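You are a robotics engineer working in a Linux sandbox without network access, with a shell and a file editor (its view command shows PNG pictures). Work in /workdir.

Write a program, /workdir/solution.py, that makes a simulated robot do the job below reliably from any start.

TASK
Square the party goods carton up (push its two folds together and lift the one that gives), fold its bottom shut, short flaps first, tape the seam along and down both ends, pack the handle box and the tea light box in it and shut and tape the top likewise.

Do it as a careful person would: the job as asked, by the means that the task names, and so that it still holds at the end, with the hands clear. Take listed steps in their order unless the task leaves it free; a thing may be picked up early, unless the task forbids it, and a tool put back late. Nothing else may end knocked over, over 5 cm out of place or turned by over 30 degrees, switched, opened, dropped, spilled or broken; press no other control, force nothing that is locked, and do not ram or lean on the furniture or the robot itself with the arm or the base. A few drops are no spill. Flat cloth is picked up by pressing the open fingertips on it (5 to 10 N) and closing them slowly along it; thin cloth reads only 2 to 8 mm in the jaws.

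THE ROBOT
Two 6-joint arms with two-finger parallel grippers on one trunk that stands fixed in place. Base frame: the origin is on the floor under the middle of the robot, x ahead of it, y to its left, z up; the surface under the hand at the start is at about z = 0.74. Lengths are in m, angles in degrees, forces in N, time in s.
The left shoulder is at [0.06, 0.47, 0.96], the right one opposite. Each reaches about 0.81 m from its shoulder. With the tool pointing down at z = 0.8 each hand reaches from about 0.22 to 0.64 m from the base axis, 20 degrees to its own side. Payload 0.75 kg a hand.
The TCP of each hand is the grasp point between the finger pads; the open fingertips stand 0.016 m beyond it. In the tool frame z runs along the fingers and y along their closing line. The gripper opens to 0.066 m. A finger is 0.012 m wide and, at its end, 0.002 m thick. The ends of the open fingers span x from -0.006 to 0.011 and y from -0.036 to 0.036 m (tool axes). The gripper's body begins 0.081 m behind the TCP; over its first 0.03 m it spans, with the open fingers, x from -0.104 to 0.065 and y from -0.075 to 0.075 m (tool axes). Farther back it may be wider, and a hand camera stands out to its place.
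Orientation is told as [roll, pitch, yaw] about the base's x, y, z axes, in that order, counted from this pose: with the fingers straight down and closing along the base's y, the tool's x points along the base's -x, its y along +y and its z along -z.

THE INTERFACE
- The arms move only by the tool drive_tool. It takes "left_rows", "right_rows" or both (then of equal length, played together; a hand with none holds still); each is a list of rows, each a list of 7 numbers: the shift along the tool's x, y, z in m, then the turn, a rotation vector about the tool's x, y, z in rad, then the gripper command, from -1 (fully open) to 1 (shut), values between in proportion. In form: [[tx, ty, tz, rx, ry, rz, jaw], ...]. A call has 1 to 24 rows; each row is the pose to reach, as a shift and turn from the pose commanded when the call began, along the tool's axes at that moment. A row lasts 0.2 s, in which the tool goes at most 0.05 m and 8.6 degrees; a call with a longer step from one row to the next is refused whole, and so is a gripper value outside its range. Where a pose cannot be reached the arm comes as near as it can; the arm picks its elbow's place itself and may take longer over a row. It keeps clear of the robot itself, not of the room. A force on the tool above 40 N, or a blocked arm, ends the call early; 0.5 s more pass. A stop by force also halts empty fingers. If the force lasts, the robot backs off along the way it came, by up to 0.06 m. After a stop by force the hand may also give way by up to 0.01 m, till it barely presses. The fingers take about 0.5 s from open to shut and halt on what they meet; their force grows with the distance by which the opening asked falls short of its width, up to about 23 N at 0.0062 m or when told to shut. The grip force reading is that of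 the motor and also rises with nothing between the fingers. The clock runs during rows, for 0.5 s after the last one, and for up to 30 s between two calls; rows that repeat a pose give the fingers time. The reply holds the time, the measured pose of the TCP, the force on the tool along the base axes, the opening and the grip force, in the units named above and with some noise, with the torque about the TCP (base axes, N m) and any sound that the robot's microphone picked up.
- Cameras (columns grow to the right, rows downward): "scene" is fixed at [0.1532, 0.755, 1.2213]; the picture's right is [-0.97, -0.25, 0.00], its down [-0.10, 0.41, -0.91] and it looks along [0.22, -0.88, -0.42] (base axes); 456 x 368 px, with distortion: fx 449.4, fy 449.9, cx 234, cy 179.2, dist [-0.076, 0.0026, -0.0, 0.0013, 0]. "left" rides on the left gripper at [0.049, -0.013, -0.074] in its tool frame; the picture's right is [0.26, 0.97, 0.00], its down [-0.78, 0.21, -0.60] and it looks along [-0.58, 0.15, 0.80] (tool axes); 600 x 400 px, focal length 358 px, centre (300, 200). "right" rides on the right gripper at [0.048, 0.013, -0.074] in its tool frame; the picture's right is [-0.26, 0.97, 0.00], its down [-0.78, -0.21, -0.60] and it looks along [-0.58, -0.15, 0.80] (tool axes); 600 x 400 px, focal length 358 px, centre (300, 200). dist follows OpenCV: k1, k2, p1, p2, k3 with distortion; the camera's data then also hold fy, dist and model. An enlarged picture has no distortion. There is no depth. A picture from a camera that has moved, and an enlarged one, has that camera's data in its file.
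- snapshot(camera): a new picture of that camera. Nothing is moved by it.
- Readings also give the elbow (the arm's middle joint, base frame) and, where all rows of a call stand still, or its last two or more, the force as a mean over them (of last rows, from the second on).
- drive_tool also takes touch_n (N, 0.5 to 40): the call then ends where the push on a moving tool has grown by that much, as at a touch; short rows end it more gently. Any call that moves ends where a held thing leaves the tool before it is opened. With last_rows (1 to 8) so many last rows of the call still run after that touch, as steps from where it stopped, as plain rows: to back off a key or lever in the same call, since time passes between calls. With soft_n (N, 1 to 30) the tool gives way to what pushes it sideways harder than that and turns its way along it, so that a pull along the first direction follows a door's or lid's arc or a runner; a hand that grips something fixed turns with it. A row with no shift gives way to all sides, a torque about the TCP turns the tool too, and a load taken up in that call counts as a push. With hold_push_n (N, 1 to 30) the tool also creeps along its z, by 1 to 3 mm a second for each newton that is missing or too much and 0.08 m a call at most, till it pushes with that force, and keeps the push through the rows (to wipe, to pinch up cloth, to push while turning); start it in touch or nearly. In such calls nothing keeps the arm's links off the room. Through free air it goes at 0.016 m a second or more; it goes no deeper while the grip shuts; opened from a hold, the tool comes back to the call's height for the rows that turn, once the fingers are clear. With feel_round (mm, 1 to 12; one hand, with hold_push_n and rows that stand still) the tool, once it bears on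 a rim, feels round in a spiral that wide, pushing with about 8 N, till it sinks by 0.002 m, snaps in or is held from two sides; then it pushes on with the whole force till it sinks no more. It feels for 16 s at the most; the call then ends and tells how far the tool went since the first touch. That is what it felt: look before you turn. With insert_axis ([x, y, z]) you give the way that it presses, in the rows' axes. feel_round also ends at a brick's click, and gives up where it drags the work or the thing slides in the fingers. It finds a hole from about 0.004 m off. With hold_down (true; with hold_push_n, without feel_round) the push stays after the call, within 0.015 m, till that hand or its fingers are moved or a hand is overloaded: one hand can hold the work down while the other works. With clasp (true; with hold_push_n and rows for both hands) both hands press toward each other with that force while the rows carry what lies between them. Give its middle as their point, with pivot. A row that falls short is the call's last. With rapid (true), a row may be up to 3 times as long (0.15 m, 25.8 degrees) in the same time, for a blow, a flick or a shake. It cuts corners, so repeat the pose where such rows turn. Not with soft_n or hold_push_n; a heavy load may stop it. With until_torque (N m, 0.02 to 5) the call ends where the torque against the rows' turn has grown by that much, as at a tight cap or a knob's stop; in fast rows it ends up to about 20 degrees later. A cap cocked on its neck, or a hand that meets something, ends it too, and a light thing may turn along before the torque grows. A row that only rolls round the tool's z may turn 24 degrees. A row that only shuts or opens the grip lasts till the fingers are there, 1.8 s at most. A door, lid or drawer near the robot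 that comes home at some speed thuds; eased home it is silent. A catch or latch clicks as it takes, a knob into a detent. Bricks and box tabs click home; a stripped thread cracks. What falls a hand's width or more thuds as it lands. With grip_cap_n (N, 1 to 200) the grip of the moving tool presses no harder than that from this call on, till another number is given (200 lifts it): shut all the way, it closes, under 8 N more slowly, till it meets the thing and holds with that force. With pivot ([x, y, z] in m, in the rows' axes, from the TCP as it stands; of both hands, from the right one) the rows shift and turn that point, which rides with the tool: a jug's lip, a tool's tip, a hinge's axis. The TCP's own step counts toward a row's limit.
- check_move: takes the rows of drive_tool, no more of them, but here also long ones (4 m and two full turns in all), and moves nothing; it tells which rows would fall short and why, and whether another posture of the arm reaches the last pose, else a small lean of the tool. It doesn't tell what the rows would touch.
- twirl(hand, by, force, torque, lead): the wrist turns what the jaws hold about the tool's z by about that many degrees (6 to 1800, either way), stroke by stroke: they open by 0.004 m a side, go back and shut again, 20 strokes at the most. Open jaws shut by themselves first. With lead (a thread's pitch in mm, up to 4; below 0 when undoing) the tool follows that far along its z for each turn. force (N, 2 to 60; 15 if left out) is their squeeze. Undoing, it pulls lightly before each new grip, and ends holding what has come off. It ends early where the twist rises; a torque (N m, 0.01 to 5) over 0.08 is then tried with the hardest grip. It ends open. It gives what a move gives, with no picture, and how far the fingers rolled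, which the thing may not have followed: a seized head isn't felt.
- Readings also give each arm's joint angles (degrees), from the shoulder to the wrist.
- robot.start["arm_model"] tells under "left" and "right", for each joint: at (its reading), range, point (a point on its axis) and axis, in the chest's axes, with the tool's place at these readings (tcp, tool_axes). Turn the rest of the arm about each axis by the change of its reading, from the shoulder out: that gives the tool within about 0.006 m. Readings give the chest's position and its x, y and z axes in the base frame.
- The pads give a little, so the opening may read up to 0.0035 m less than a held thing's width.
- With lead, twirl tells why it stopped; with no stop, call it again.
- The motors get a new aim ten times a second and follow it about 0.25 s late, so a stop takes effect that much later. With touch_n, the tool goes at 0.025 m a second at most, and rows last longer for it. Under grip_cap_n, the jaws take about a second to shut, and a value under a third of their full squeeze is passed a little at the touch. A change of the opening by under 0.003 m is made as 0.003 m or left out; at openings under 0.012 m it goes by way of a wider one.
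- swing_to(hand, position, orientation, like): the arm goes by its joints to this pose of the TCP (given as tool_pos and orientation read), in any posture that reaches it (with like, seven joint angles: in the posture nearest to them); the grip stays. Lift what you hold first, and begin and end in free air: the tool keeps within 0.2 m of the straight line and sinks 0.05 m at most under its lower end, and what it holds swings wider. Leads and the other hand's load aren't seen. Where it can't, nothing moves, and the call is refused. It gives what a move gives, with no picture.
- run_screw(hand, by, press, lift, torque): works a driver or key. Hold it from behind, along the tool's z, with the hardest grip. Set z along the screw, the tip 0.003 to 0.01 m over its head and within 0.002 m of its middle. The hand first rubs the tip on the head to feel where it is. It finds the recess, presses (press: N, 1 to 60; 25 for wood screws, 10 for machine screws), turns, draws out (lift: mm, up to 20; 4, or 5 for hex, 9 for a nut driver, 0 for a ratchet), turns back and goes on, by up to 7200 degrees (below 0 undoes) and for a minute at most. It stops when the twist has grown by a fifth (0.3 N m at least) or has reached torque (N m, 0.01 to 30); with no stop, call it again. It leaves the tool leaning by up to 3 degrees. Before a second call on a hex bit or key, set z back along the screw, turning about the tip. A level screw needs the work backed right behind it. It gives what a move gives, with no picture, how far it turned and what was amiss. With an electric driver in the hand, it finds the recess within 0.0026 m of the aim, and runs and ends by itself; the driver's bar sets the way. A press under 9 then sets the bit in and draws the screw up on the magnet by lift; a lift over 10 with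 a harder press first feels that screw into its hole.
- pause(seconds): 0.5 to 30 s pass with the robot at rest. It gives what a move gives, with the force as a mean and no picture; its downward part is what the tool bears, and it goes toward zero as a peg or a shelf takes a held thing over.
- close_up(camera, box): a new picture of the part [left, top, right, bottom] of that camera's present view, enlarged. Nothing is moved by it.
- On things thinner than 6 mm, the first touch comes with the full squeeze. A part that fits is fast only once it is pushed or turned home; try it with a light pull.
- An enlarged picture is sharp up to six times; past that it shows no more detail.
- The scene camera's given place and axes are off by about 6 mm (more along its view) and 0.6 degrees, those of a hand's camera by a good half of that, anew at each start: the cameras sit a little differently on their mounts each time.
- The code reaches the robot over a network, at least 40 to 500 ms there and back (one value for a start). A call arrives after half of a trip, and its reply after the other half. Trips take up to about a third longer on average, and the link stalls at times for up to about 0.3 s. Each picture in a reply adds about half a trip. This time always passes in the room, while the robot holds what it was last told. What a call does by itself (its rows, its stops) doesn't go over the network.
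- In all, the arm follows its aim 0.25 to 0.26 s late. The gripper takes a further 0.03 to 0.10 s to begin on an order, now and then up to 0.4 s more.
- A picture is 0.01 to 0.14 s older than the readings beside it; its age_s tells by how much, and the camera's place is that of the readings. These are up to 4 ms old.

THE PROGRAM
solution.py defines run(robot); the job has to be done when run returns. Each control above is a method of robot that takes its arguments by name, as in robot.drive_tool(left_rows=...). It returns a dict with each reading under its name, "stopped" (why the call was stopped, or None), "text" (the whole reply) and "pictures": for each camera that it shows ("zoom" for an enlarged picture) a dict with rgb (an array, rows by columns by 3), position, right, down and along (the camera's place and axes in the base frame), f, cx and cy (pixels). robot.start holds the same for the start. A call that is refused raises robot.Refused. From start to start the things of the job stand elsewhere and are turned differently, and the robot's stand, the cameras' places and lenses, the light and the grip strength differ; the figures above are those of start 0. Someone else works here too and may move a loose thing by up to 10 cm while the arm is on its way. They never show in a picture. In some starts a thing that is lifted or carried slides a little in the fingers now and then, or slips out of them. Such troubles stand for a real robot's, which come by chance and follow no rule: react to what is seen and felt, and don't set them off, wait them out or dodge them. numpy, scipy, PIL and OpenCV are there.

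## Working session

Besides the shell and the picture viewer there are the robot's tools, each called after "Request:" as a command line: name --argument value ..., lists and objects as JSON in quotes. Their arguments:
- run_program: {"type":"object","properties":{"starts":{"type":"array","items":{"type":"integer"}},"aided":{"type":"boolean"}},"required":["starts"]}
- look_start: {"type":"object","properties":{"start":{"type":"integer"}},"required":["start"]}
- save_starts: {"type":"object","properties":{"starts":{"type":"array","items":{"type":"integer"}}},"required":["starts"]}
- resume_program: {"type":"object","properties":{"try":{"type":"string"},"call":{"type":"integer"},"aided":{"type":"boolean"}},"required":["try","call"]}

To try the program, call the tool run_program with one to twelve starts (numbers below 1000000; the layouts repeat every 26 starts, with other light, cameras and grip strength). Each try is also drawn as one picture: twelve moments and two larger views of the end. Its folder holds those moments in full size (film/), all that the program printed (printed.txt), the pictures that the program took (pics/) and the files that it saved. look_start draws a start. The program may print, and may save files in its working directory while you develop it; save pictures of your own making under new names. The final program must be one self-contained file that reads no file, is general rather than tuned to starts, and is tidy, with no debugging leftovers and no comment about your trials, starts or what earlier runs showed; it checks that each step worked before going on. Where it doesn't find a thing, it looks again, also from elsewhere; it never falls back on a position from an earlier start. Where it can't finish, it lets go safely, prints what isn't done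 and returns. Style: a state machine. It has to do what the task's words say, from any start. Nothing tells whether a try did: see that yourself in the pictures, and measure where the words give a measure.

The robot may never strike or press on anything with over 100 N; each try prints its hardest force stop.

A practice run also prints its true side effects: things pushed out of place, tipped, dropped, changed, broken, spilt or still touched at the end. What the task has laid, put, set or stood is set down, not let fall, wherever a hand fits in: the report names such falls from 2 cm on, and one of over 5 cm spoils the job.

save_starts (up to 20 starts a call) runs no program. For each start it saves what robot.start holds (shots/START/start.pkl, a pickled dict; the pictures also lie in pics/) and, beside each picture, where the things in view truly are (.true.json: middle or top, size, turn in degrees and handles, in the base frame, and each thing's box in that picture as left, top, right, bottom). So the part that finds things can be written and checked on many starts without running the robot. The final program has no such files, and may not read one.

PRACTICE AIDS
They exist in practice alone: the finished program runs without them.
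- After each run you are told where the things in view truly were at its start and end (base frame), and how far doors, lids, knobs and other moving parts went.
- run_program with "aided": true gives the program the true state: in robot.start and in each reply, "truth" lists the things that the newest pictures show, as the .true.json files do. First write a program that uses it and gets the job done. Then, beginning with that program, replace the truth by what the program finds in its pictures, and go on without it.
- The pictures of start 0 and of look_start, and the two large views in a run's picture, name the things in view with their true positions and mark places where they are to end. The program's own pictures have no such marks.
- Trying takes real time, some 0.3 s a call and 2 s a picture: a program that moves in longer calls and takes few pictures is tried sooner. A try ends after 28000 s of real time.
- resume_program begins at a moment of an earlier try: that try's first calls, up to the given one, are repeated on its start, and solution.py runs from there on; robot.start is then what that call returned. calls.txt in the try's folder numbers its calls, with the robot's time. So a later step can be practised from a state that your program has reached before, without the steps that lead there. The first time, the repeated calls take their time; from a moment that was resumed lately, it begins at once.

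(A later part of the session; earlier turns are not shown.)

```bash
cd /workdir; cat lib.py; cat job.py; cat j2.py
```

```text
import numpy as np, math
from scipy.spatial.transform import Rotation as Rot
np.set_printoptions(precision=4, suppress=True, linewidth=170)
R0=np.diag([-1.,1.,-1.])
SH={'left':np.array([0.06,0.47,0.96]),'right':np.array([0.06,-0.47,0.96])}
SG={'left':-1.,'right':1.}
LO=np.array([-175,-104,2,-175,-105,-175.]);HI=np.array([175,70,178,175,126,175.])
def V(*a): return np.array(a,float)
def unit(v): v=np.asarray(v,float); return v/np.linalg.norm(v)
def rot(axis,deg): return Rot.from_rotvec(unit(axis)*math.radians(deg)).as_matrix()
def Rx(d): return rot((1,0,0),d)
def Ry(d): return rot((0,1,0),d)
def Rz(d): return rot((0,0,1),d)
def rv(R): return Rot.from_matrix(R).as_rotvec()
def rpy2R(o): return Rot.from_euler('xyz',o,degrees=True).as_matrix()@R0
def R2rpy(R): return Rot.from_matrix(R@R0).as_euler('xyz',degrees=True)
def frame(z,y=None,x=None):
    z=unit(z)
    if y is not None:
        y=np.asarray(y,float); y=unit(y-z*(y@z)); x=np.cross(y,z)
    else:
        x=np.asarray(x,float); x=unit(x-z*(x@z)); y=np.cross(z,x)
    return np.column_stack([x,y,z])
L1=math.hypot(0.3,0.06);A1=math.degrees(math.atan2(0.06,0.3));L2=0.3;L3=0.1997
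RT=np.array([[0,0,1.],[0,1,0],[-1,0,0]])
def fk(h,q):
    s=SG[h]
    Ra=Rz(s*q[0]); e=SH[h]+Ra@Ry(q[1]+A1)@V(0,0,L1)
    Rb=Ra@Ry(q[1]+q[2]-90); w=e+Rb@V(L2,0,0)
    Rc=Rb@Rx(s*q[3])@Ry(q[4])@Rx(s*q[5])
    return w+Rc@V(L3,0,0),Rc@RT,e,w
def ik(h,p,R):
    s=SG[h]; w=p-R[:,2]*L3-SH[h]
    r=math.hypot(w[0],w[1]); d=np.linalg.norm(w)
    if d>L1+L2-1e-4 or d<0.05: return []
    q0=s*math.degrees(math.atan2(w[1],w[0]))
    a=math.degrees(math.acos((L1*L1+d*d-L2*L2)/(2*L1*d)))
    b=math.degrees(math.acos((L1*L1+L2*L2-d*d)/(2*L1*L2)))
    q1=math.degrees(math.atan2(r,w[2]))-a-A1; q2=180-b+A1
    M=(Rz(s*q0)@Ry(q1+q2-90)).T@R@RT.T
    out=[]
    for sg in (1,-1):
        q4=sg*math.degrees(math.acos(np.clip(M[0,0],-1,1)))
        q3=math.degrees(math.atan2(sg*M[1,0],-sg*M[2,0])); q5=math.degrees(math.atan2(sg*M[0,1],sg*M[0,2]))
        out.append(V(q0,q1,q2,s*q3,q4,s*q5))
    return out
def near_ik(h,p,R,q):
    S=ik(h,p,R)
    if not S: return None
    S=[a+360*np.round((q-a)/360) for a in S]
    return min(S,key=lambda a:np.abs(a-q).sum())
def margin(q): return float(min((q-LO).min(),(HI-q).min()))
def q6(j): return V(j[0],j[1],j[3],j[4],j[5],j[6])
def q7(q): return [float(a) for a in (q[0],q[1],0,q[2],q[3],q[4],q[5])]
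def jaw(w): return float(np.clip(1-2*w/0.066,-1,1))
class Bot:
    def __init__(s,robot,verbose=True):
        s.robot=robot; s.r=robot.start; s.v=verbose; s.n=0
        s.cmd={h:s.pose(h) for h in SH}
        s.jaw={h:(-1. if s.r[h+'_width']>0.06 else 1.) for h in SH}
        s.only=None; s.truth={}; s.cams={}; s.note(s.r)
    def note(s,r):
        if 'left_tool_pos' in r: s.r=r
        for t in r.get('truth') or []: s.truth[t['name'].replace('party goods ','')]=t
        s.cams.update(r.get('pictures') or {})
        return r
    def call(s,name,**k):
        s.n+=1
        return s.note(getattr(s.robot,name)(**k))
    def pose(s,h): return V(*s.r[h+'_tool_pos']),rpy2R(s.r[h+'_orientation'])
    def q(s,h): return q6(s.r[h+'_joint angles'])
    def F(s,h): return V(*s.r[h+'_wrist_force'])
    def show(s,hs,tag=''):
        for h in hs:
            p,R=s.pose(h); pc,Rc=s.cmd[h]
            f=lambda v,k=1,d=0: '('+' '.join(('%.'+str(d)+'f')%(x*k) for x in v)+')'
            print(f"[{s.n}]{tag} {h[0]} p{f(p,1e3)} dp{f(p-pc,1e3)} F{f(s.F(h))} T{f(s.r[h+'_ft_torque'],1,1)} w{s.r[h+'_width']*1e3:.1f} q{f(s.q(h))}",(s.r.get('stopped') or '')[:75])
    def go(s,left=None,right=None,step=0.04,astep=7.,hold=0,tag='',**kw):
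        """left/right: (p,R[,jaw]) or a list of them; None entries keep."""
        W={h:(w if isinstance(w,list) else [w]) for h,w in (('left',left),('right',right)) if w is not None}
        n=max(len(w) for w in W.values())
        cur={h:(s.cmd[h][0],s.cmd[h][1],s.jaw[h]) for h in W}; P={h:[] for h in W}
        for i in range(n):
            tg={};m=1
            for h,w in W.items():
                t=tuple(w[min(i,len(w)-1)])+(None,None)
                tg[h]=tuple(cur[h][k] if t[k] is None else t[k] for k in range(3))
                m=max(m,math.ceil(np.linalg.norm(tg[h][0]-cur[h][0])/step-1e-6),math.ceil(np.degrees(np.linalg.norm(rv(cur[h][1].T@tg[h][1])))/astep-1e-6))
            for h in W:
                a,b=cur[h],tg[h]; d=rv(a[1].T@b[1])
                for k in range(1,m+1): P[h].append((a[0]+(b[0]-a[0])*k/m,a[1]@Rot.from_rotvec(d*k/m).as_matrix(),b[2]))
                cur[h]=b
        for h in W: P[h]+= [P[h][-1]]*hold
        N=len(next(iter(P.values())))
        for h in W:
            q=s.q(h)
            for k,(p,R,j) in enumerate(P[h]):
                q2=near_ik(h,p,R,q)
                if q2 is None or margin(q2)<0: raise RuntimeError(f'unreachable {tag} {h} row {k} p={p} z={R[:,2]} q={q2}')
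                if k and np.abs(q2-q).max()>40: print('   WARN jump',tag,h,k,q,q2)
                q=q2
        for i in range(0,N,24):
            a={}
            for h in W:
                p0,Rc=s.cmd[h]
                a[h+'_rows']=[[*map(float,Rc.T@(p-p0)),*map(float,rv(Rc.T@R)),float(j)] for p,R,j in P[h][i:i+24]]
            r=s.call('drive_tool',**a,**kw)
            r['stopped']=r['stopped'] or next((l for l in r['text'].splitlines() if 'out of reach' in l),None)
            for h in W:
                p,R,j=P[h][min(i+24,N)-1]; s.cmd[h]=(p,R); s.jaw[h]=j
            for h in W:
                qc=near_ik(h,*s.cmd[h],s.q(h))
                if not r['stopped']: open('log.txt','a').write(' '.join(map(str,[s.n,int(h=='right'),*qc,*s.q(h),*s.F(h),*r[h+'_ft_torque'],*s.cmd[h][0],*s.pose(h)[0]]))+'\n')
            if r['stopped']:
                s.show(W,tag+' STOP'); print('     ',r['stopped'][:300])
                for h in W: s.cmd[h]=s.pose(h)
                return r
        if s.v: s.show(W,tag)
        return r
    def swing(s,h,p,R,like=None,tag='swing'):
        k={} if like is None else {'like':q7(like)}
        r=s.call('swing_to',hand=h,position=[float(a) for a in p],orientation=[float(a) for a in R2rpy(R)],**k)
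        s.cmd[h]=(np.array(p,float),R)
        if s.v: s.show([h],tag)
        return r
    def snap(s,c): return s.call('snapshot',camera=c)['pictures'][c]
    def zoom(s,c,box): return s.call('close_up',camera=c,box=[int(b) for b in box])['pictures']['zoom']
def ray(c,u,v):
    x=(u-c['cx'])/c['f']; y=(v-c['cy'])/c.get('fy',c['f'])
    if c.get('dist') is not None:
        k1,k2,p1,p2,k3=c['dist']; x0,y0=x,y
        for _ in range(8):
            r2=x*x+y*y; d=1+k1*r2+k2*r2*r2+k3*r2**3
            x,y=(x0-2*p1*x*y-p2*(r2+2*x*x))/d,(y0-p1*(r2+2*y*y)-2*p2*x*y)/d
    return np.multiply.outer(x,V(*c['right']))+np.multiply.outer(y,V(*c['down']))+V(*c['along'])
def onz(c,u,v,z):
    d=ray(c,u,v); o=V(*c['position']); return o+d*((z-o[2])/d[...,2])[...,None]
def proj(c,P):
    P=np.asarray(P,float)-V(*c['position']); z=P@V(*c['along']); x=P@V(*c['right'])/z; y=P@V(*c['down'])/z
    if c.get('dist') is not None:
        k1,k2,p1,p2,k3=c['dist']; r2=x*x+y*y; d=1+k1*r2+k2*r2*r2+k3*r2**3
        x,y=x*d+2*p1*x*y+p2*(r2+2*x*x),y*d+p1*(r2+2*y*y)+2*p2*x*y
    return np.stack([c['cx']+c['f']*x,c['cy']+c.get('fy',c['f'])*y],-1)

def zz(b,P,r,cam='scene'):
    s=b.cams[cam]; u=proj(s,P); k=r*s['f']/np.linalg.norm(P-V(*s['position'])); H,W=s['rgb'].shape[:2]
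    return b.zoom(cam,np.clip([u[0]-k*W/H,u[1]-k,u[0]+k*W/H,u[1]+k],0,[W,H,W,H]))
def dump(b,f='state.pkl',**k):
    import pickle; pickle.dump(dict(q={h:b.q(h) for h in SH},cmd=b.cmd,jaw=b.jaw,n=b.n,truth=b.truth,cams=b.cams,**k),open(f,'wb'))
def restore(b,f):
    import pickle; d=pickle.load(open(f,'rb')); b.cmd=d['cmd']; b.jaw=d['jaw']; b.n=d['n']; b.truth={**d['truth'],**b.truth}; b.cams=d['cams']; return d
def ang(b,cam='scene',snap=True):
    b.truth={k:v for k,v in b.truth.items() if 'carton' not in k}
    if snap: b.snap(cam)
    t=b.truth; c=t.get('carton',{})
    print('    C',c.get('centre'),c.get('yaw'),c.get('tilt'),' '.join(''.join(w[0] for w in k.split()[1:])+'=%.0f'%v['now'] for k,v in sorted(t.items()) if 'now' in v and 'carton' in k and (b.only is None or any(o in k for o in b.only))))
def at(P,R,off,j=None): return (np.asarray(P,float)-R@np.asarray(off,float),R,j)
def sd(a): return math.sin(math.radians(a))
def cd(a): return math.cos(math.radians(a))
TIP=V(0.003,0,0.016)
def cframe(b):
    t=b.truth['carton']; c=V(*t['centre']); c[2]=0; return c,Rz(t['yaw']+90)
def rep(b,tag,hs=('left','right'),cam='scene',fr=None):
    c,Rc=fr or (V(0,0,0),np.eye(3)); s=''
    for h in hs:
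        p,R=b.pose(h); s+=' %s%s F%s'%(h[0],np.round(Rc.T@(p+R@TIP-c)*1e3).astype(int),np.round(Rc.T@b.F(h)).astype(int))
    s+=' '+(b.r['stopped'] or '')[:40]
    s+=' '.join(l for l in b.r['text'].splitlines() if 'heard' in l)
    print('[%d]'%b.n,tag,s,end='' if cam else '\n')
    if cam:
        old=dict(b.truth); ang(b,cam); b.truth={**old,**b.truth}
def jac(h,q):
    p,R=fk(h,q)[:2]; J=np.zeros((6,6))
    for i in range(6):
        d=q.copy(); d[i]+=0.01; p2,R2=fk(h,d)[:2]; J[:3,i]=(p2-p)/math.radians(0.01); J[3:,i]=rv(R2@R.T)/math.radians(0.01)
    return J
CAM={'left':(V(0.049,-0.013,-0.074),unit((-0.58,0.15,0.80))),'right':(V(0.048,0.013,-0.074),unit((-0.58,-0.15,0.80)))}
def lookpose(h,eye,target,q,rolls=range(0,360,15),ok=None):
    """tool pose with the camera at eye looking at target, nearest to q"""
    o,a=CAM[h]; d=unit(target-eye); best=None
    A=frame(a,y=(0,1,0))
    for r in rolls:
        R=rot(d,r)@frame(d,y=np.cross(d,(0.1,0.2,1)))@A.T; p=eye-R@o
        if ok and not ok(p,R): continue
        for s in ik(h,p,R):
            if margin(s)>5 and (best is None or np.abs(s-q).sum()<best[0]): best=(np.abs(s-q).sum(),p,R,s)
    return best[1:]
def post(h,p,R):
    S=ik(h,p,R)
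    if not S or margin(S[0])<=0: raise RuntimeError(f'no posture {h} {p} {R[:,2]} {S[:1]}')
    return S[0]
def joint(b,left=None,right=None,hold=1):
    """joint-space move to poses (p,R[,jaw])"""
    T={h:w for h,w in (('left',left),('right',right)) if w is not None}; Q={}
    for h,w in T.items():
        q0=near_ik(h,*b.cmd[h],b.q(h)); q0=b.q(h) if q0 is None else q0
        Q[h]=(q0,post(h,w[0],w[1]))
    n=2
    while True:
        P={h:[fk(h,a+(c-a)*s)[:2] for s in np.linspace(0,1,n+1)] for h,(a,c) in Q.items()}
        if all(np.linalg.norm(u[0]-v[0])<0.04 and np.linalg.norm(rv(u[1].T@v[1]))<0.14 for L in P.values() for u,v in zip(L,L[1:])): break
        n+=1
    r=b.go(**{h:[(p,R,T[h][2] if len(T[h])>2 else None) for p,R in P[h][1:]] for h in T},step=0.049,astep=8.5,hold=hold)
    for h in T:
        if np.abs(b.q(h)-Q[h][1]).max()>10: print('   WARN posture',h,b.q(h),Q[h][1])
    return r
from lib import *
class Tips:
    """two shut hands in a frame"""
    def __init__(s,b,fr,RT,j=1):
        s.b=b; s.c,s.Rc=fr; s.RT=RT; s.C={}; s.j=j
        for h in RT: s.C[h]=s.Rc.T@(b.cmd[h][0]+b.cmd[h][1]@TIP-s.c)
    def tip(s,h): p,R=s.b.pose(h); return s.Rc.T@(p+R@TIP-s.c)
    def mv(s,l=None,r=None,**k):
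        a={}
        for h,t in (('left',l),('right',r)):
            if t is None: continue
            L=t if isinstance(t,list) else [t]
            s.C[h]=V(*L[-1]); a[h]=[at(s.c+s.Rc@V(*x),s.Rc@s.RT[h],TIP,s.j) for x in L]
        return s.b.go(**a,**k)
    def rep(s,tag,cam='scene'): rep(s.b,tag,list(s.RT),cam,(s.c,s.Rc))
def wall(b): return b.truth['carton left wall']['now']
def crack(b):
    yl=0.12; yr=-0.29
    T=Tips(b,cframe(b),{'left':Rx(-30)@R0,'right':Rx(28)@R0})
    T.mv((0,yl+.02,.85),(0,yr-.02,.85))
    T.mv((0,yl+.02,.755),(0,yr-.02,.755),step=0.02)
    T.mv((0,yl+.02,.734),(0,yr-.02,.736),step=0.005,hold=2); T.rep('down',None)
    z0={h:T.tip(h)[2] for h in SH}; C=T.C
    for dl,dr in ((0.001,0.0075),(0.001,0.0055),(0.001,0.0095),(0.001,0.0075)):
        T.c,T.Rc=cframe(b)
        G={'left':V(0,yl+.008,z0['left']+dl),'right':V(0,yr-.008,z0['right']+dr)}
        T.mv(G['left']+V(0,0.01,0),G['right']-V(0,0.01,0),step=0.005,hold=1)
        T.mv(G['left'],G['right'],step=0.005,hold=1)
        for i in range(4):
            e={h:G[h]-T.tip(h) for h in SH}
            if max(abs(e[h][2]) for h in SH)<0.0005: break
            T.mv(C['left']+e['left']*V(1,0,1),C['right']+e['right']*V(1,0,1),hold=1)
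        T.rep('set',None)
        T.mv(C['left']-V(0.003,.018,0),C['right']+V(-0.003,.018,0),step=0.005,hold=1); T.rep('touch',None)
        T.mv(C['left']-V(0.008,.02,0),C['right']+V(-0.008,.02,0),step=0.005,hold=1); T.rep('sq',None)
        T.mv(None,C['right']+V(0,0,.025),step=0.005,hold=2); T.rep('lift')
        if wall(b)>5: return T
        T.mv(None,C['right']+V(0,0,-.022),step=0.005)
        T.mv(C['left']+V(0.01,.04,0),C['right']-V(-0.01,.04,0),step=0.01,hold=1); T.rep('off')
    raise RuntimeError('no crack')
def sframe(b):
    """standing carton: centre on table, x across (front->back), y to the left wall"""
    t=b.truth; f=V(*t['carton']['centre']); k=V(*t['carton back wall']['centre']); c=(f+k)/2; c[2]=0
    return c,Rz(t['carton']['yaw']+90)
def take_gun(b):
    g=b.truth['blue tape gun']; Rg=Rz(g['yaw']); p=V(*g['handles'][0]); R=Rg@R0
    b.go(right=(p+V(0,0,0.2),R,-1))
    b.go(right=(p+V(0,0,0.06),R),hold=1)
    e=p+V(0,0,0.06)-b.pose('right')[0]; e[2]=0
    b.go(right=(p+e+V(0,0,-0.005),R),hold=1,step=0.015)
    b.go(right=(None,None,1.),hold=6,grip_cap_n=13)
    def lift(a,t): return (p+Rg@V(0.247*(1-cd(a))-0.029*sd(a),0,0.247*sd(a)+0.029*(cd(a)-1)+0.008),Rg@Ry(-t)@R0)
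    b.go(right=[lift(a,a*35/55) for a in range(5,56,5)],step=0.015)
    b.go(right=(None,None,1.),hold=3,grip_cap_n=200)
    b.go(right=(b.cmd['right'][0]+V(0,0,0.1),Rg@R0),hold=2,step=0.02,astep=4)
def roller(b,sg=1):
    """true roller centre (base frame) and in the read tool frame"""
    g=b.truth['blue tape gun']; P,Rt=b.pose('right'); h=V(*g['handles'][0]); d=unit(V(*g['centre'])-h)
    y=sg*unit(Rt[:,1]-d*(Rt[:,1]@d)); a=math.degrees(math.atan2(0.017,0.0935))
    gx=d*cd(a)-y*sd(a); gy=y*cd(a)+d*sd(a)
    r=h+0.235*gx-0.0335*gy
    return r,Rt.T@(r-P)
class Gun:
    """roller centre commanded in the carton frame; s = drawing direction (+1: toward the left wall)"""
    def __init__(g,b,fr,s,ro):
        g.b=b; g.c,g.Rc=fr; g.s=s; g.set(ro); g.e=V(0,0,0)
    def set(g,ro):
        g.ro=ro; g.piv=Ry(math.degrees(math.atan2(ro[0],ro[2])))
    def pose(g,P,phi):
        Rg=g.Rc@frame((0,-g.s*sd(phi),-cd(phi)),y=(0,-g.s,0) if abs(phi)<80 else (0,0,1)); R=Rg@g.piv.T
        return (g.c+g.Rc@(V(*P)+g.e)-R@g.ro,R)
    def go(g,L,**k): g.last=L[-1]; return g.b.go(right=[g.pose(*a) for a in L],**k)
    def true(g): g.b.snap('right'); return g.Rc.T@(roller(g.b)[0]-g.c)
    def rep(g,tag,cam='scene'):
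        r=g.b.r; t=g.true(); extra=' '.join(l for l in r['text'].splitlines() if 'heard' in l)+' w%.1f'%(r['right_width']*1e3)
        print('[%d]'%g.b.n,tag,'roller',np.round(t*1e3).astype(int),'F',np.round(g.Rc.T@V(*r['right_wrist_force'])).astype(int),(r['stopped'] or '')[:50],extra,end='')
        old=dict(g.b.truth); ang(g.b,cam); g.b.truth={**old,**g.b.truth}
        for k,v in g.b.truth.items():
            if 'tape' in k and 'gun' not in k: print('     ',v)
        return t

def inhand(b,sg=1):
    b.snap('scene'); b.snap('right'); r,t=roller(b,sg); g=b.truth['blue tape gun']; P,Rt=b.pose('right'); h=Rt.T@(V(*g['handles'][0])-P); d=t-h
    print('[%d] roller'%b.n,np.round(r*1e3),'tool',np.round(t*1e3),'handle',np.round(h*1e3),'beta %.1f'%math.degrees(math.atan2(d[0],d[2])),'pry %.1f'%(math.degrees(math.asin(d[1]/0.2374))+8.1*sg),'w %.1f'%(b.r['right_width']*1e3),b.r['right_gripper_force'])
    return t
from lib import *
from job import roller,inhand
def U(a): return V(cd(a),sd(a),0)
Z=V(0,0,1)
def hand(az,t,roll=0): return frame(-sd(t)*U(az)-cd(t)*Z,x=cd(t)*U(az)-sd(t)*Z)@Rz(roll)
def wrap(a,m=360): return (a+m/2)%m-m/2
def heard(r): return ' '.join(l[7:] for l in r['text'].splitlines() if l.startswith('heard'))
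def tip(b,h): p,R=b.pose(h); return p+R@TIP
def standing(b,near=165,snap=True):
    if snap: b.snap('scene')
    t=b.truth; c=V(*t['carton inside']['top']); c[2]=0
    return c,near+wrap(t['carton']['yaw']-near,180)
def steer(b,c0,a0,c1,a1,half,z,lap=0.012):
    """point clasp; a = azimuth of the left hand's wall"""
    az=lambda h,a: np.clip(a,60,135) if h=='left' else np.clip(a,40,115)+180
    def P(h,c,a,d,dz=0): return at(c+U(a)*(half+d)*(1 if h=='left' else -1)+Z*(z+dz),hand(az(h,a),85),TIP,1)
    both=lambda f,**k: b.go(left=f('left'),right=f('right'),**k)
    joint(b,*[P(h,c0,a0,0.05,0.14) for h in SH]); both(lambda h:P(h,c0,a0,0.03),hold=1)
    both(lambda h:P(h,c0,a0,-lap),step=0.01,hold=1)
    n=int(abs(a1-a0)/5)+2
    both(lambda h:[P(h,c0+(c1-c0)*s,a0+(a1-a0)*s,-lap) for s in np.linspace(0,1,n)],step=0.02,hold=2)
    both(lambda h:P(h,c1,a1,0.03),step=0.01); both(lambda h:P(h,c1,a1,0.05,0.14))
GRIP=0.012
def gun_arc(p,yaw,a,t,dz=0):
    L=0.247-GRIP; Rg=Rz(yaw)
    return (p+Rg@V(GRIP+L*(1-cd(a))-0.029*sd(a),0,L*sd(a)+0.029*(cd(a)-1)+dz),Rg@Ry(-t)@R0@Rz(180))
def take_gun(b):
    g=b.truth['blue tape gun']; p=V(*g['handles'][0]); yaw=g['yaw']; P,R=gun_arc(p,yaw,0,0)
    joint(b,right=(P+Z*0.2,R,-1))
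    b.go(right=(P+Z*0.06,R,-1),hold=1)
    e=P+Z*0.06-b.pose('right')[0]; e[2]=0
    b.go(right=(P+e-Z*0.005,R),hold=1,step=0.015)
    b.go(right=(None,None,1.),hold=6,grip_cap_n=13)
    b.go(right=[gun_arc(p+e,yaw,a,a*20/60,0.006) for a in range(5,61,5)],step=0.015)
    b.go(right=(None,None,1.),hold=3,grip_cap_n=200)
    P,R=b.cmd['right']
    b.go(right=(P+V(-0.04,0,0.08),Rz(yaw)@R0@Rz(180)),hold=2,step=0.02,astep=4); inhand(b,-1)
    return p,yaw
class Gun:
    def __init__(g,b,c,psi,ro):
        g.b=b; g.c=c; g.Rc=Rz(psi); g.e=V(0,0,0); g.set(ro)
    def set(g,ro): g.ro=ro; g.beta=math.degrees(math.atan2(ro[0],ro[2]))
    def pose(g,u,z,phi,v=0):
        R=g.Rc@frame((-sd(phi),0,-cd(phi)),y=(1,0,0))@Ry(-g.beta)
        return (g.c+g.Rc@(V(u,v,z)+g.e)-R@g.ro,R)
    def go(g,L,**k): g.last=L[-1]; return g.b.go(right=[g.pose(*a) for a in L],**k)
    def read(g): p,R=g.b.pose('right'); return g.Rc.T@(p+R@g.ro-g.c)-g.e
    def rep(g,tag=''):
        b=g.b; r=b.r; b.snap('right'); t=g.Rc.T@(roller(b,-1)[0]-g.c); c=standing(b,snap=False)[0]
        print('[%d]'%b.n,tag,np.round(V(*g.last[:2])*1e3).astype(int),g.last[2],'true',np.round(t*1e3).astype(int),'read',np.round(g.read()*1e3).astype(int),'w%.1f'%(r['right_width']*1e3),heard(r),(r['stopped'] or '')[:30],np.round(g.Rc.T@(c-g.c)*1e3).astype(int)[:2])
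        return t
```

```bash
cd /workdir; cat solution.py; echo ------; cat dry.py; echo -----; cat dev.py; echo -----; cat lay.py; echo ----; cat mont.py; ls runs | tail -60 | tr '\n' ' '; ls runs/050_start7
```

```text
import sys; sys.path.insert(0,'/workdir')
from j2 import *
def run(robot):
    b=Bot(robot,False)
    def cen():
        b.snap('scene'); c,Rc=cframe(b); return c+Rc@V(0,-0.085,0),b.truth['carton']['yaw']
    for tilt,j,ov,d in ((5,1,0.015,V(-0.04,0,0)),(5,-1,0.025,V(-0.04,0,0)),(30,-1,0.025,V(0,0.03,0)),(30,1,0.025,V(0,-0.04,0)),(45,-1,0.025,V(0.04,0,0)),(15,1,0.04,V(-0.04,0,0))):
        c,y=cen(); R=hand(215,tilt)
        joint(b,right=at(c+Z*0.85,R,TIP,j)); b.go(right=at(c+Z*0.77,R,TIP)); b.go(right=at(c+Z*(0.753-ov),R,TIP),step=0.01,hold=1)
        t0=tip(b,'right'); F=b.F('right'); c0,_=cen()
        b.go(right=at(c+d+Z*(0.753-ov),R,TIP),step=0.01,hold=1); t1=tip(b,'right'); c1,y1=cen()
        print(tilt,j,ov,'tip',np.round((t1-t0)*1e3),'carton',np.round((c1-c0)*1e3),y1-y,'z',round(t1[2],4),F,b.F('right'))
        b.go(right=at(c+d+Z*0.8,R,TIP))
------
"""kinematic dry run: python3 dry.py runs/NNN (state.pkl) | shots/N"""
import sys,pickle,runpy,os
from lib import *
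class Fake:
    class Refused(Exception): pass
    def __init__(s,src):
        if os.path.exists(src+'/state.pkl'):
            d=pickle.load(open(src+'/state.pkl','rb')); s.cmd=dict(d['cmd']); s.truth=list(d['truth'].values()); s.cams=d['cams']
            s.q=d.get('q') or {h:min(ik(h,*s.cmd[h]),key=lambda q:abs(q[3])) for h in SH}
        else:
            import lay
            d=pickle.load(open(src+'/start.pkl','rb')); s.cmd={h:(V(*d[h+'_tool_pos']),rpy2R(d[h+'_orientation'])) for h in SH}
            s.q={h:q6(d[h+'_joint angles']) for h in SH}; s.truth=list(lay.things(src.split('/')[-1]).values()); s.cams=d['pictures']
        s.start=s.rep(); s.worst={h:999 for h in SH}
    def rep(s):
        r={'stopped':None,'text':'','truth':s.truth,'pictures':{**{k:s.cams['scene'] for k in ('left','right','zoom')},**s.cams},'time_s':0}
        for h in SH:
            r.update({h+'_tool_pos':list(s.cmd[h][0]),h+'_orientation':list(R2rpy(s.cmd[h][1])),h+'_wrist_force':[0,0,0],h+'_ft_torque':[0,0,0],h+'_width':0.02,h+'_joint angles':q7(s.q[h]),h+'_gripper_force':0})
        return r
    def drive_tool(s,**k):
        for h in SH:
            rows=k.get(h+'_rows')
            if not rows: continue
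            p0,R0_=s.cmd[h]
            for r in rows:
                p=p0+R0_@V(*r[:3]); R=R0_@Rot.from_rotvec(r[3:6]).as_matrix(); s.q[h]=near_ik(h,p,R,s.q[h]); s.worst[h]=min(s.worst[h],margin(s.q[h]))
            s.cmd[h]=(p,R)
        return s.rep()
    def swing_to(s,hand,position,orientation,like=None):
        s.cmd[hand]=(V(*position),rpy2R(orientation)); S=ik(hand,*s.cmd[hand]); q=q6(like) if like else s.q[hand]
        s.q[hand]=min([a for a in S if margin(a)>0],key=lambda a:np.abs(a-q).sum()); return s.rep()
    def __getattr__(s,n): return lambda **k: s.rep()
os.makedirs('/tmp/dry',exist_ok=True); f=Fake(os.path.abspath(sys.argv[1])); os.chdir('/tmp/dry')
import io,contextlib
buf=io.StringIO()
try:
    with contextlib.redirect_stdout(buf): runpy.run_path('/workdir/solution.py')['run'](f)
finally:
    L=buf.getvalue().splitlines(); print('\n'.join(l for l in L if 'WARN' in l or len(sys.argv)>2)); print('dry: margin',f.worst,{h:np.round(f.q[h]) for h in SH})
-----
import json,cv2,glob,pickle
from PIL import Image
from lib import *
def load(f):
    c=json.load(open(f[:-4]+'.json')); c['rgb']=np.array(Image.open(f).convert('RGB')); return c
def rect(c,o,R,xr,yr,res):
    xs=np.arange(xr[0],xr[1],res); ys=np.arange(yr[1],yr[0],-res)
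    X,Y=np.meshgrid(xs,ys); P=o+X[...,None]*R[:,0]+Y[...,None]*R[:,1]
    uv=proj(c,P).astype(np.float32)
    return cv2.remap(c['rgb'],uv[...,0]-0.5,uv[...,1]-0.5,cv2.INTER_CUBIC)
def grid(im,xr,yr,res,st=0.02):
    im=im.copy()
    for x in np.arange(math.ceil(xr[0]/st)*st,xr[1],st):
        u=int(round((x-xr[0])/res)); im[::3,min(u,im.shape[1]-1)]=255; cv2.putText(im,'%d'%round(x*1e3),(u+2,12),0,0.4,(255,255,0))
    for y in np.arange(math.ceil(yr[0]/st)*st,yr[1],st):
        v=int(round((yr[1]-y)/res)); im[min(v,im.shape[0]-1),::3]=255; cv2.putText(im,'%d'%round(y*1e3),(2,v-2),0,0.4,(255,255,0))
    return im
def save(n,im): Image.fromarray(im).save('/workdir/view/'+n+'.png')
-----
import json,glob
from lib import *
def things(s):
    T={}
    for f in glob.glob(f'/workdir/shots/{s}/pics/*.true.json'):
        for t in json.load(open(f))['things']: T[t['name'].replace('party goods ','')]=t
    return T
if __name__=='__main__':
  for s in range(26):
    T=things(s); o=''
    for k in ('carton','handle box','tea light box','blue tape gun','carton leaflet'):
        t=T.get(k); o+=' | %5.2f %5.2f %4d'%(t['centre'][0],t['centre'][1],t['yaw']) if t else ' |'+' '*17
    print('%2d'%s,o)
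----
import sys
from PIL import Image, ImageDraw
# mont.py out cols scale files...
out,cols,sc=sys.argv[1],int(sys.argv[2]),float(sys.argv[3]); fs=sys.argv[4:]
ims=[Image.open(f).convert('RGB') for f in fs]
ims=[i.resize((int(i.width*sc),int(i.height*sc)),Image.LANCZOS) for i in ims]
w=max(i.width for i in ims);h=max(i.height for i in ims)
W=Image.new('RGB',(w*cols,h*((len(ims)+cols-1)//cols)))
for k,(i,f) in enumerate(zip(ims,fs)):
    ImageDraw.Draw(i).text((3,3),f.split('/')[-1][:-4],fill=(255,255,0)); W.paste(i,((k%cols)*w,(k//cols)*h))
W.save('/workdir/view/'+out+'.png')
003_start13 004_start17 005_start20 006_start17 007_start10 008_start10 009_start10 010_start10 011_start12 012_start7 013_start7 014_start7 015_start14 016_start19 017_start14 018_start14 019_start14 020_start14 021_start7 022_start7 023_start7 024_start7 025_start7 026_start7 027_start7 028_start7 029_start7 030_start7 031_start7 032_start7 033_start7 034_start7 035_start7 036_start7 037_start7 038_start7 039_start7 040_start7 041_start7 042_start7 043_start7 044_start7 045_start7 046_start7 047_start7 048_start7 049_start7 050_start7 051_start7 052_start7 053_start10 calls.txt
film
film.png
log.txt
pics
printed.txt
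solution.py
state.pkl
```

```bash
cd /workdir; python3 lay.py; cat shots/7/pics/000_left.true.json | head -c 3000; ls shots/7 shots/7/pics
```

```text
 0  |  0.27 -0.13  -64 |  0.27  0.19  -99 |  0.44  0.11  -46 |                  |                 
 1  |  0.40 -0.17  -83 |  0.39  0.16  -55 |  0.53  0.10   88 |  0.53 -0.63   28 |  0.78 -0.27  -87
 2  |  0.44 -0.22  -75 |  0.36  0.03  -85 |  0.50  0.04  -49 |  0.58 -0.62   28 |                 
 3  |  0.53 -0.24 -103 |  0.36  0.13   51 |  0.53  0.04   -1 |                  |                 
 4  |  0.46 -0.12 -114 |  0.38  0.20  -94 |  0.61  0.12  -65 |                  |                 
 5  |  0.45 -0.25 -111 |  0.39  0.09 -104 |  0.53  0.06  -24 |  0.40 -0.69    7 |  0.75 -0.27  -92
 6  |  0.39 -0.07 -116 |  0.27  0.34   62 |  0.41  0.28  119 |                  |  0.70 -0.04  -88
 7  |  0.39 -0.03  -90 |  0.36  0.24  -70 |  0.57  0.26  177 |                  |                 
 8  |  0.39 -0.24  -70 |  0.40  0.17  160 |  0.49  0.01  166 |                  |                 
 9  |  0.27 -0.24  -80 |  0.26  0.00  120 |  0.49  0.07 -109 |  0.40 -0.64    3 |  0.69 -0.36  -93
10  |  0.49 -0.23  -90 |  0.34  0.10  109 |  0.47  0.00   88 |  0.45 -0.65   10 |                 
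11  |  0.46 -0.13 -103 |  0.40  0.10   93 |  0.52  0.17  -24 |                  |                 
12  |  0.38 -0.13  -90 |  0.26  0.16   89 |  0.45  0.18  -83 |                  |  0.76 -0.23  -90
13  |  0.43 -0.03  -90 |  0.37  0.18  103 |  0.59  0.28   90 |                  |                 
14  |  0.44 -0.07  -72 |  0.41  0.30   96 |  0.56  0.27   33 |                  |                 
15  |  0.29 -0.10  -70 |  0.29  0.18   98 |  0.43  0.16 -115 |  0.35 -0.55    4 |  0.68 -0.22  -87
16  |  0.34 -0.15  -78 |  0.44  0.19  -85 |  0.28  0.08   57 |  0.52 -0.62    1 |  0.76 -0.31  -87
17  |  0.40 -0.05  -80 |  0.32  0.16   39 |  0.52  0.24   -4 |  0.40 -0.50   10 |                 
18  |                  |  0.29  0.24   10 |  0.47  0.32  103 |                  |                 
19  |  0.34  0.01  -95 |  0.36  0.30   87 |  0.48  0.26  174 |                  |                 
20  |  0.34 -0.14  -79 |  0.32  0.06  166 |  0.45  0.26   94 |  0.36 -0.52    5 |  0.69 -0.10  -92
21  |  0.42 -0.07  -70 |  0.53  0.26  -52 |  0.65  0.10   23 |                  |  0.78 -0.22  -91
22  |  0.39 -0.30  -93 |  0.28  0.02   -6 |  0.40 -0.06   87 |  0.44 -0.68   20 |                 
23  |                  |  0.38 -0.01  140 |  0.56  0.00  -72 |  0.46 -0.72   -1 |  0.74 -0.26  -88
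24  |                  |  0.25  0.30  -51 |  0.48  0.22  111 |  0.35 -0.50   10 |                 
25  |  0.40 -0.08  -62 |  0.36  0.21  -54 |  0.57  0.14  141 |                  |  0.77 -0.09  -88
{"time_s": 0.0, "things": [{"name": "party goods carton", "centre": [0.387, -0.025, 0.742], "size": [0.24, 0.121, 0.004], "yaw": -90.0, "tilt": 0, "foot_top_z": [0.74, 0.743], "box": [147, 0, 158, 89]}, {"name": "handle box", "centre": [0.359, 0.245, 0.759], "size": [0.15, 0.055, 0.038], "yaw": -70.0, "tilt": 0, "foot_top_z": [0.74, 0.778], "box": [231, 1, 418, 86]}, {"name": "party goods carton inside", "top": [0.332, -0.025, 0.828], "size": [0.228, 0.158], "yaw": -90.0}, {"name": "tea light box", "centre": [0.573, 0.256, 0.758], "size": [0.125, 0.045, 0.036], "yaw": 177.0, "tilt": 0, "foot_top_z": [0.74, 0.776], "box": [244, 174, 312, 278]}, {"name": "party goods carton left bottom flap", "centre": [0.287, 0.011, 0.749], "handles": [[0.252, -0.017, 0.75]], "moves": "turns", "axis": [-0.01, -1.0, 0.03], "pivot": [0.33, 0.01, 0.749], "now": 0.0, "shut_open": [90.0, 0.0]}, {"name": "party goods carton front bottom flap", "centre": [0.283, -0.025, 0.742], "handles": [[0.249, 0.015, 0.742]], "moves": "turns", "axis": [0.01, 1.0, 0.0], "pivot": [0.326, -0.025, 0.742], "now": 0.0, "shut_open": [90.0, 0.0]}, {"name": "party goods carton back bottom flap", "centre": [0.282, -0.194, 0.752], "handles": [[0.247, -0.233, 0.752]], "moves": "turns", "axis": [-0.01, -1.0, 0.0], "pivot": [0.325, -0.195, 0.752], "now": 0.0, "shut_open": [90.0, 0.0]}, {"name": "party goods carton left wall", "centre": [0.387, 0.01, 0.749], "moves": "turns", "axis": [-1.0, 0.01, 0.0], "pivot": [0.387, -0.075, 0.75], "now": 2.0, "shut_open": [90.0, 0.0], "box": [0, 0, 157, 86]}, {"name": "party goods carton back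 wall", "centre": [0.386, -0.195, 0.752], "moves": "turns", "axis": [-1.0, 0.01, 0.0], "pivot": [0.386, -0.315, 0.75], "now": 178.0, "shut_open": [90.0, 0.0]}, {"name": "party goods carton left top flap", "centre": [0.487, 0.009, 0.749], "handles": [[0.522, 0.009, 0.749]], "moves": "turns", "axis": [0.01, 1.0, -0.03], "pivot": [0.444, 0.01, 0.749], "now": 0.0, "shut_open": [90.0, 0.0], "box": [0, 44, 147, 110]}, {"name": "party goods carton front top flap", "centre": [0.491, -0.026, 0.742], "handles": [[0.526, -0.026, 0.742]], "moves": "turns", "axis": [-0.01, -1.0, 0.0], "pivot": [0.448, -0.025, 0.742], "now": 0.0, "shut_open": [90.0, 0.0]}, {"name": "party goods carton back top flap", "centre": [0.49, -0.196, 0.752], "handles": [[0.525, -0.196, 0.752]], "moves": "turns", "axis": [0.01, 1.0, 0.0], "pivot": [0.447, -0.195, 0.752], "now": 0.0, "shut_open": [90.0, 0.0]}]}shots/7:
pics
start.pkl

shots/7/pics:
000_left.json
000_left.png
000_left.true.json
000_right.json
000_right.png
000_right.true.json
000_scene.json
000_scene.png
000_scene.true.json
```

```bash
cd /workdir; for r in 021 022 023 024 025 026 027 028 029 030; do echo "=== $r"; cat runs/${r}_*/solution.py | tail -n +3 | cut -c1-220; done
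```

```text
=== 021
def run(robot):
    b=Bot(robot,False)
    T=crack(b)
    L0=T.tip('left'); x=T.tip('right')[0]
    def P(th,ov):
        p=V(x,L0[1]-0.24-0.17*cd(th),0.7435+0.17*sd(th)+0.002); return p+unit(V(x,L0[1],0.7435)-p)*ov
    T.mv((L0[0]-0.004,L0[1]-0.012,0.738),[P(20,0.025),P(30,0.018),P(40,0.012),P(50,0.008)],step=0.01,hold=1); T.rep(50)
    T.RT['left']=Rx(-45)@R0
    T.mv((L0[0],L0[1]-0.005,0.739),step=0.01,hold=1); T.rep('tilt')
    cur=50
    for top in (90,115):
        T.mv(None,[P(t,0.006) for t in range(cur,top+1,5)],step=0.015,hold=1); T.rep(top)
        for t in range(top-10,45,-10):
            T.mv(None,[P(t+5,0.0),P(t,0.0)],step=0.015,hold=1); T.rep('back %d'%t)
        cur=50
    dump(b)
=== 022
def run(robot):
    b=Bot(robot,False); b.n=33
    b.call('pause',seconds=0.5); b.cmd={h:b.pose(h) for h in SH}; rep(b,'0')
    p,R=b.cmd['right']; pl,Rl=b.cmd['left']
    b.go(right=[(p+V(0,-0.01,0.03),R),(p+V(0,-0.10,0.06),R)],left=[(pl+V(0,0.01,0.03),Rl),(pl+V(0,0.05,0.1),Rl)],step=0.015,hold=3); rep(b,'off')
    c,Rc=cframe(b); th=wall(b); print(th)
    # clasp
    zc=0.84
    RL=Rc@frame((0,-1,0),y=(0,0,1)); RR=Rc@frame((0,1,0),y=(0,0,-1))
    print(RL,RR)
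    for h,Rt,y in (('left',RL,0.2),('right',RR,-0.25)):
        for f in (0,180):
            for a in (0,45,90):
                print(h,f,a,[np.round(q) for q in ik(h,c+Rc@V(0,y,0.9),Rc@Ry(a)@Rc.T@Rt@Rz(f))],b.q(h))
    dump(b)
=== 023
def run(robot):
    b=Bot(robot,False); restore(b,'/workdir/runs/022_start7/state.pkl')
    b.call('pause',seconds=0.5)
    c,Rc=cframe(b)
    zc=0.835
    RT={'left':Ry(-45)@frame((0,-1,0),y=(0,0,-1)),'right':Ry(-45)@frame((0,1,0),y=(0,0,1))}
    def H(c,Rc,a,w,dz=0,mid=V(0,0,zc)):
        o={}
        for h,s in (('left',1),('right',-1)):
            o[h]=at(c+Rc@(mid+V(0,s*w,dz)),Rc@Ry(a)@RT[h],TIP,-1)
        return o
    b.go(**H(c,Rc,0,0.2,0.1)); rep(b,'above',cam=None,fr=(c,Rc))
    b.go(**H(c,Rc,0,0.19,0.004),step=0.02); rep(b,'down',fr=(c,Rc))
    b.go(**H(c,Rc,0,0.125,0.004),step=0.01,hold=1); rep(b,'touch',fr=(c,Rc))
    b.go(**H(c,Rc,0,0.108,0.004),step=0.01,hold=1); rep(b,'sq',fr=(c,Rc))
    b.go(**H(c,Rc,0,0.108,0.1),step=0.02,hold=1); rep(b,'up',fr=(c,Rc))
    c2=V(0.40,-0.08,0)
    b.go(**H(c2,np.eye(3),90,0.108,0.1),step=0.02,astep=5,hold=1); rep(b,'rolled')
    b.go(**H(c2,np.eye(3),90,0.108,0.048),step=0.01,hold=1); rep(b,'set')
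    b.go(**H(c2,np.eye(3),90,0.18,0.048),step=0.01,hold=1); rep(b,'open')
    b.go(**H(c2,np.eye(3),90,0.22,0.2),step=0.03,hold=1); rep(b,'away')
    for k,v in b.truth.items():
        if 'carton' in k: print(k,v)
    dump(b)
=== 024
def run(robot):
    b=Bot(robot,False); restore(b,'/workdir/runs/022_start7/state.pkl')
    b.call('pause',seconds=0.5)
    c,Rc=cframe(b)
    zc=0.835
    RT={'left':Ry(-45)@frame((0,-1,0),y=(0,0,-1)),'right':Ry(-45)@frame((0,1,0),y=(0,0,1))}
    def H(c,Rc,a,w,dz=0,mid=V(0,0,zc)):
        o={}
        for h,s in (('left',1),('right',-1)):
            o[h]=at(c+Rc@(mid+V(0,s*w,dz)),Rc@Ry(a)@RT[h],TIP,-1)
        return o
    b.go(**H(c,Rc,0,0.2,0.1)); rep(b,'above',cam=None,fr=(c,Rc))
    b.go(**H(c,Rc,0,0.19,0.004),step=0.02); rep(b,'down',fr=(c,Rc))
    b.go(**H(c,Rc,0,0.125,0.004),step=0.01,hold=1); rep(b,'touch',fr=(c,Rc))
    b.go(**H(c,Rc,0,0.088,0.004),step=0.01,hold=1); rep(b,'sq',fr=(c,Rc))
    b.go(**H(c,Rc,0,0.088,0.1),step=0.02,hold=1); rep(b,'up',fr=(c,Rc))
    c2=V(0.40,-0.08,0)
    b.go(**H(c,Rc,45,0.088,0.1),step=0.02,astep=5,hold=1); rep(b,'half'); b.go(**H(c2,np.eye(3),90,0.088,0.1),step=0.02,astep=5,hold=1); rep(b,'rolled')
    b.go(**H(c2,np.eye(3),90,0.088,0.048),step=0.01,hold=1); rep(b,'set')
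    b.go(**H(c2,np.eye(3),90,0.18,0.048),step=0.01,hold=1); rep(b,'open')
    b.go(**H(c2,np.eye(3),90,0.22,0.2),step=0.03,hold=1); rep(b,'away')
    dump(b)
=== 025
def run(robot):
    b=Bot(robot,False); restore(b,'/workdir/runs/024_start7/state.pkl')
    b.call('pause',seconds=0.5)
    c,Rc=sframe(b); zt=0.9465
    T=Tips(b,(c,Rc),{'left':frame((0,-sd(35),-cd(35)),y=(-1,0,0)),'right':frame((0,sd(35),-cd(35)),y=(1,0,0))})
    print(T.RT)
    def P(s,a,r=0.055): return V(0,s*(0.12-r*sd(a)+0.008*cd(a)),zt+r*cd(a)+0.008*sd(a))
    T.mv(P(1,0)+V(0,.03,0.01),P(-1,0)+V(0,-.03,0.01)); T.rep('start')
    for top in (45,90,110,135):
        T.mv([P(1,a) for a in range(0,top+1,5)][::2]+[P(1,top)],step=0.015,hold=1); T.rep(top)
        T.mv([P(1,a) for a in range(top,-1,-15)]+[P(1,0)+V(0,.01,0)],step=0.02,hold=1); T.rep('  back')
    b.call('pause',seconds=10); T.rep('later')
    dump(b)
=== 026
def run(robot):
    b=Bot(robot,False); restore(b,'/workdir/runs/024_start7/state.pkl')
    b.call('pause',seconds=0.5)
    c,Rc=sframe(b); zt=0.9465
    T=Tips(b,(c,Rc),{'left':frame((0,-sd(35),-cd(35)),y=(-1,0,0)),'right':frame((0,sd(35),-cd(35)),y=(1,0,0))})
    def P(s,a,r=0.055): return V(0,s*(0.12-r*sd(a)+0.002*cd(a)),zt+r*cd(a)+0.002*sd(a))
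    T.mv(P(1,0)+V(0,.03,0.01),P(-1,0)+V(0,-.03,0.01)); T.rep('start')
    for top in (45,90,110,135):
        T.mv(*[[P(s,a) for a in range(0,top+1,10)]+[P(s,top)] for s in (1,-1)],step=0.015,hold=1); T.rep(top)
        T.mv(*[[P(s,a) for a in range(top,-1,-15)]+[P(s,0)+V(0,s*.01,0)] for s in (1,-1)],step=0.02,hold=1); T.rep('  back')
    b.call('pause',seconds=10); T.rep('later')
    dump(b)
=== 027
def run(robot):
    b=Bot(robot,False); restore(b,'/workdir/runs/026_start7/state.pkl')
    b.call('pause',seconds=0.5)
    c,Rc=sframe(b); zt=0.9465
    T=Tips(b,(c,Rc),{'left':frame((0,-sd(35),-cd(35)),y=(-1,0,0)),'right':frame((0,sd(35),-cd(35)),y=(1,0,0))})
    T.mv((0,.15,1.08),(0,-.15,1.08))
    T.RT={'left':Rz(-10)@frame((0,-sd(45),-cd(45)),y=(-1,0,0)),'right':Rz(-25)@frame((0,sd(45),-cd(45)),y=(1,0,0))}
    def P(s,a,r=0.062): return V(s*(0.085-r*sd(a)+0.004*cd(a)),s*0.01,zt+0.0035+r*cd(a)+0.004*sd(a))
    T.mv(P(1,0)+V(.03,0,0.06),P(-1,0)+V(-.03,0,0.06))
    T.mv(P(1,0)+V(.03,0,0.0),P(-1,0)+V(-.03,0,0.0)); T.rep('start')
    a0=0
    for top,r in ((45,0.062),(80,0.055),(95,0.05),(110,0.05),(130,0.05)):
        T.mv(*[[P(s,a,r) for a in range(a0,top+1,10)]+[P(s,top,r)] for s in (1,-1)],step=0.015,hold=1); T.rep(top); a0=top
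    zz(b,c+V(0,0,zt),0.2)
    T.mv(*[[P(s,90,0.05),P(s,60,0.055),P(s,30,0.07),P(s,30,0.07)+V(0,s*.1,0.08)] for s in (1,-1)],step=0.02,hold=1); T.rep('  back')
    zz(b,c+V(0,0,zt),0.2)
    dump(b)
=== 028
def run(robot):
    b=Bot(robot,False); restore(b,'/workdir/runs/026_start7/state.pkl')
    b.call('pause',seconds=0.5)
    c,Rc=sframe(b); zt=0.9465
    T=Tips(b,(c,Rc),{'left':frame((0,-sd(35),-cd(35)),y=(-1,0,0)),'right':frame((0,sd(35),-cd(35)),y=(1,0,0))})
    T.mv((0,.15,1.06),(0,-.15,1.06))
    T.RT={'left':Rz(25)@frame((0,-sd(45),-cd(45)),y=(-1,0,0)),'right':Rz(10)@frame((0,sd(45),-cd(45)),y=(1,0,0))}
    def P(s,a,r=0.062): return V(s*(0.085-r*sd(a)+0.004*cd(a)),-s*0.01,zt+0.0035+r*cd(a)+0.004*sd(a))
    T.mv(P(-1,0)+V(-.03,0,0.05),P(1,0)+V(.03,0,0.05))
    T.mv(P(-1,0)+V(-.03,0,0.0),P(1,0)+V(.03,0,0.0)); T.rep('start')
    a0=0
    for top,r in ((45,0.062),(80,0.055),(95,0.05),(110,0.05),(130,0.05)):
        T.mv(*[[P(s,a,r) for a in range(a0,top+1,10)]+[P(s,top,r)] for s in (-1,1)],step=0.015,hold=1); T.rep(top); a0=top
    zz(b,c+V(0,0,zt),0.2)
    T.mv(*[[P(s,90,0.05),P(s,60,0.055),P(s,30,0.07),P(s,30,0.07)+V(0,-s*.15,0.08)] for s in (-1,1)],step=0.02,hold=1); T.rep('  back')
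    zz(b,c+V(0,0,zt),0.2)
    dump(b)
=== 029
def run(robot):
    b=Bot(robot,False); restore(b,'/workdir/runs/026_start7/state.pkl')
    b.call('pause',seconds=0.5)
    c,Rc=sframe(b); zt=0.9465
    T=Tips(b,(c,Rc),{'left':frame((0,-sd(35),-cd(35)),y=(-1,0,0)),'right':frame((0,sd(35),-cd(35)),y=(1,0,0))})
    T.mv((0,.15,1.06),(0,-.15,1.06))
    T.RT={'left':frame((0,-sd(35),-cd(35)),y=(-1,0,0))@Rz(90),'right':frame((0,sd(35),-cd(35)),y=(1,0,0))@Rz(-90)}
    T.mv((0,.17,1.08),(0,-.17,1.08)); print(b.q('left'),b.q('right'))
    T.RT={'left':Rz(20)@frame((0,-sd(50),-cd(50)),y=(1,0,0)),'right':Rz(10)@frame((0,sd(50),-cd(50)),y=(-1,0,0))}
    T.mv((0,.17,1.08),(0,-.17,1.08)); print(b.q('left'),b.q('right'))
    def P(s,a,r=0.062): return V(s*(0.085-r*sd(a)+0.004*cd(a)),-s*0.01,zt+0.0035+r*cd(a)+0.004*sd(a))
    T.mv(P(-1,0)+V(-.03,0,0.05),P(1,0)+V(.03,0,0.05))
    T.mv(P(-1,0)+V(-.03,0,0.0),P(1,0)+V(.03,0,0.0)); T.rep('start')
    a0=0
    for top,r in ((45,0.062),(80,0.055),(95,0.05),(110,0.05),(130,0.05)):
        T.mv(*[[P(s,a,r) for a in range(a0,top+1,10)]+[P(s,top,r)] for s in (-1,1)],step=0.015,hold=1); T.rep(top); a0=top
    zz(b,c+V(0,0,zt),0.2)
    T.mv(*[[P(s,90,0.05),P(s,60,0.055),P(s,30,0.07),P(s,30,0.07)+V(0,-s*.15,0.08)] for s in (-1,1)],step=0.02,hold=1); T.rep('  back')
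    zz(b,c+V(0,0,zt),0.2)
    dump(b)
=== 030
def run(robot):
    b=Bot(robot,False); restore(b,'/workdir/runs/026_start7/state.pkl')
    b.call('pause',seconds=0.5)
    c,Rc=sframe(b); zt=0.9465
    T=Tips(b,(c,Rc),{'left':frame((0,-sd(35),-cd(35)),y=(-1,0,0)),'right':frame((0,sd(35),-cd(35)),y=(1,0,0))})
    def P(s,a,r=0.055): return V(0,s*(0.12-r*sd(a)+0.002*cd(a)),zt+r*cd(a)+0.002*sd(a))
    def both(L,**k): T.mv(*[[P(s,*a) for a in L] for s in (1,-1)],**k)
    both([(a,) for a in range(30,136,15)],step=0.015,hold=1); T.rep(135)
    b.call('pause',seconds=20); T.rep('dwell')
    both([(a,) for a in range(120,30,-15)],step=0.015,hold=1); T.rep('back')
    T.RT={'left':frame((0,-sd(5),-cd(5)),y=(-1,0,0)),'right':frame((0,sd(5),-cd(5)),y=(1,0,0))}
    both([(45,0.045)]); both([(a,0.04) for a in range(60,136,15)],step=0.015,hold=1); T.rep(135)
    for a in (150,165,175):
        both([(a,0.04)],step=0.005,hold=1); T.rep(a)
    both([(a,0.04) for a in range(165,30,-15)],step=0.015,hold=1); T.rep('back')
    dump(b)
```

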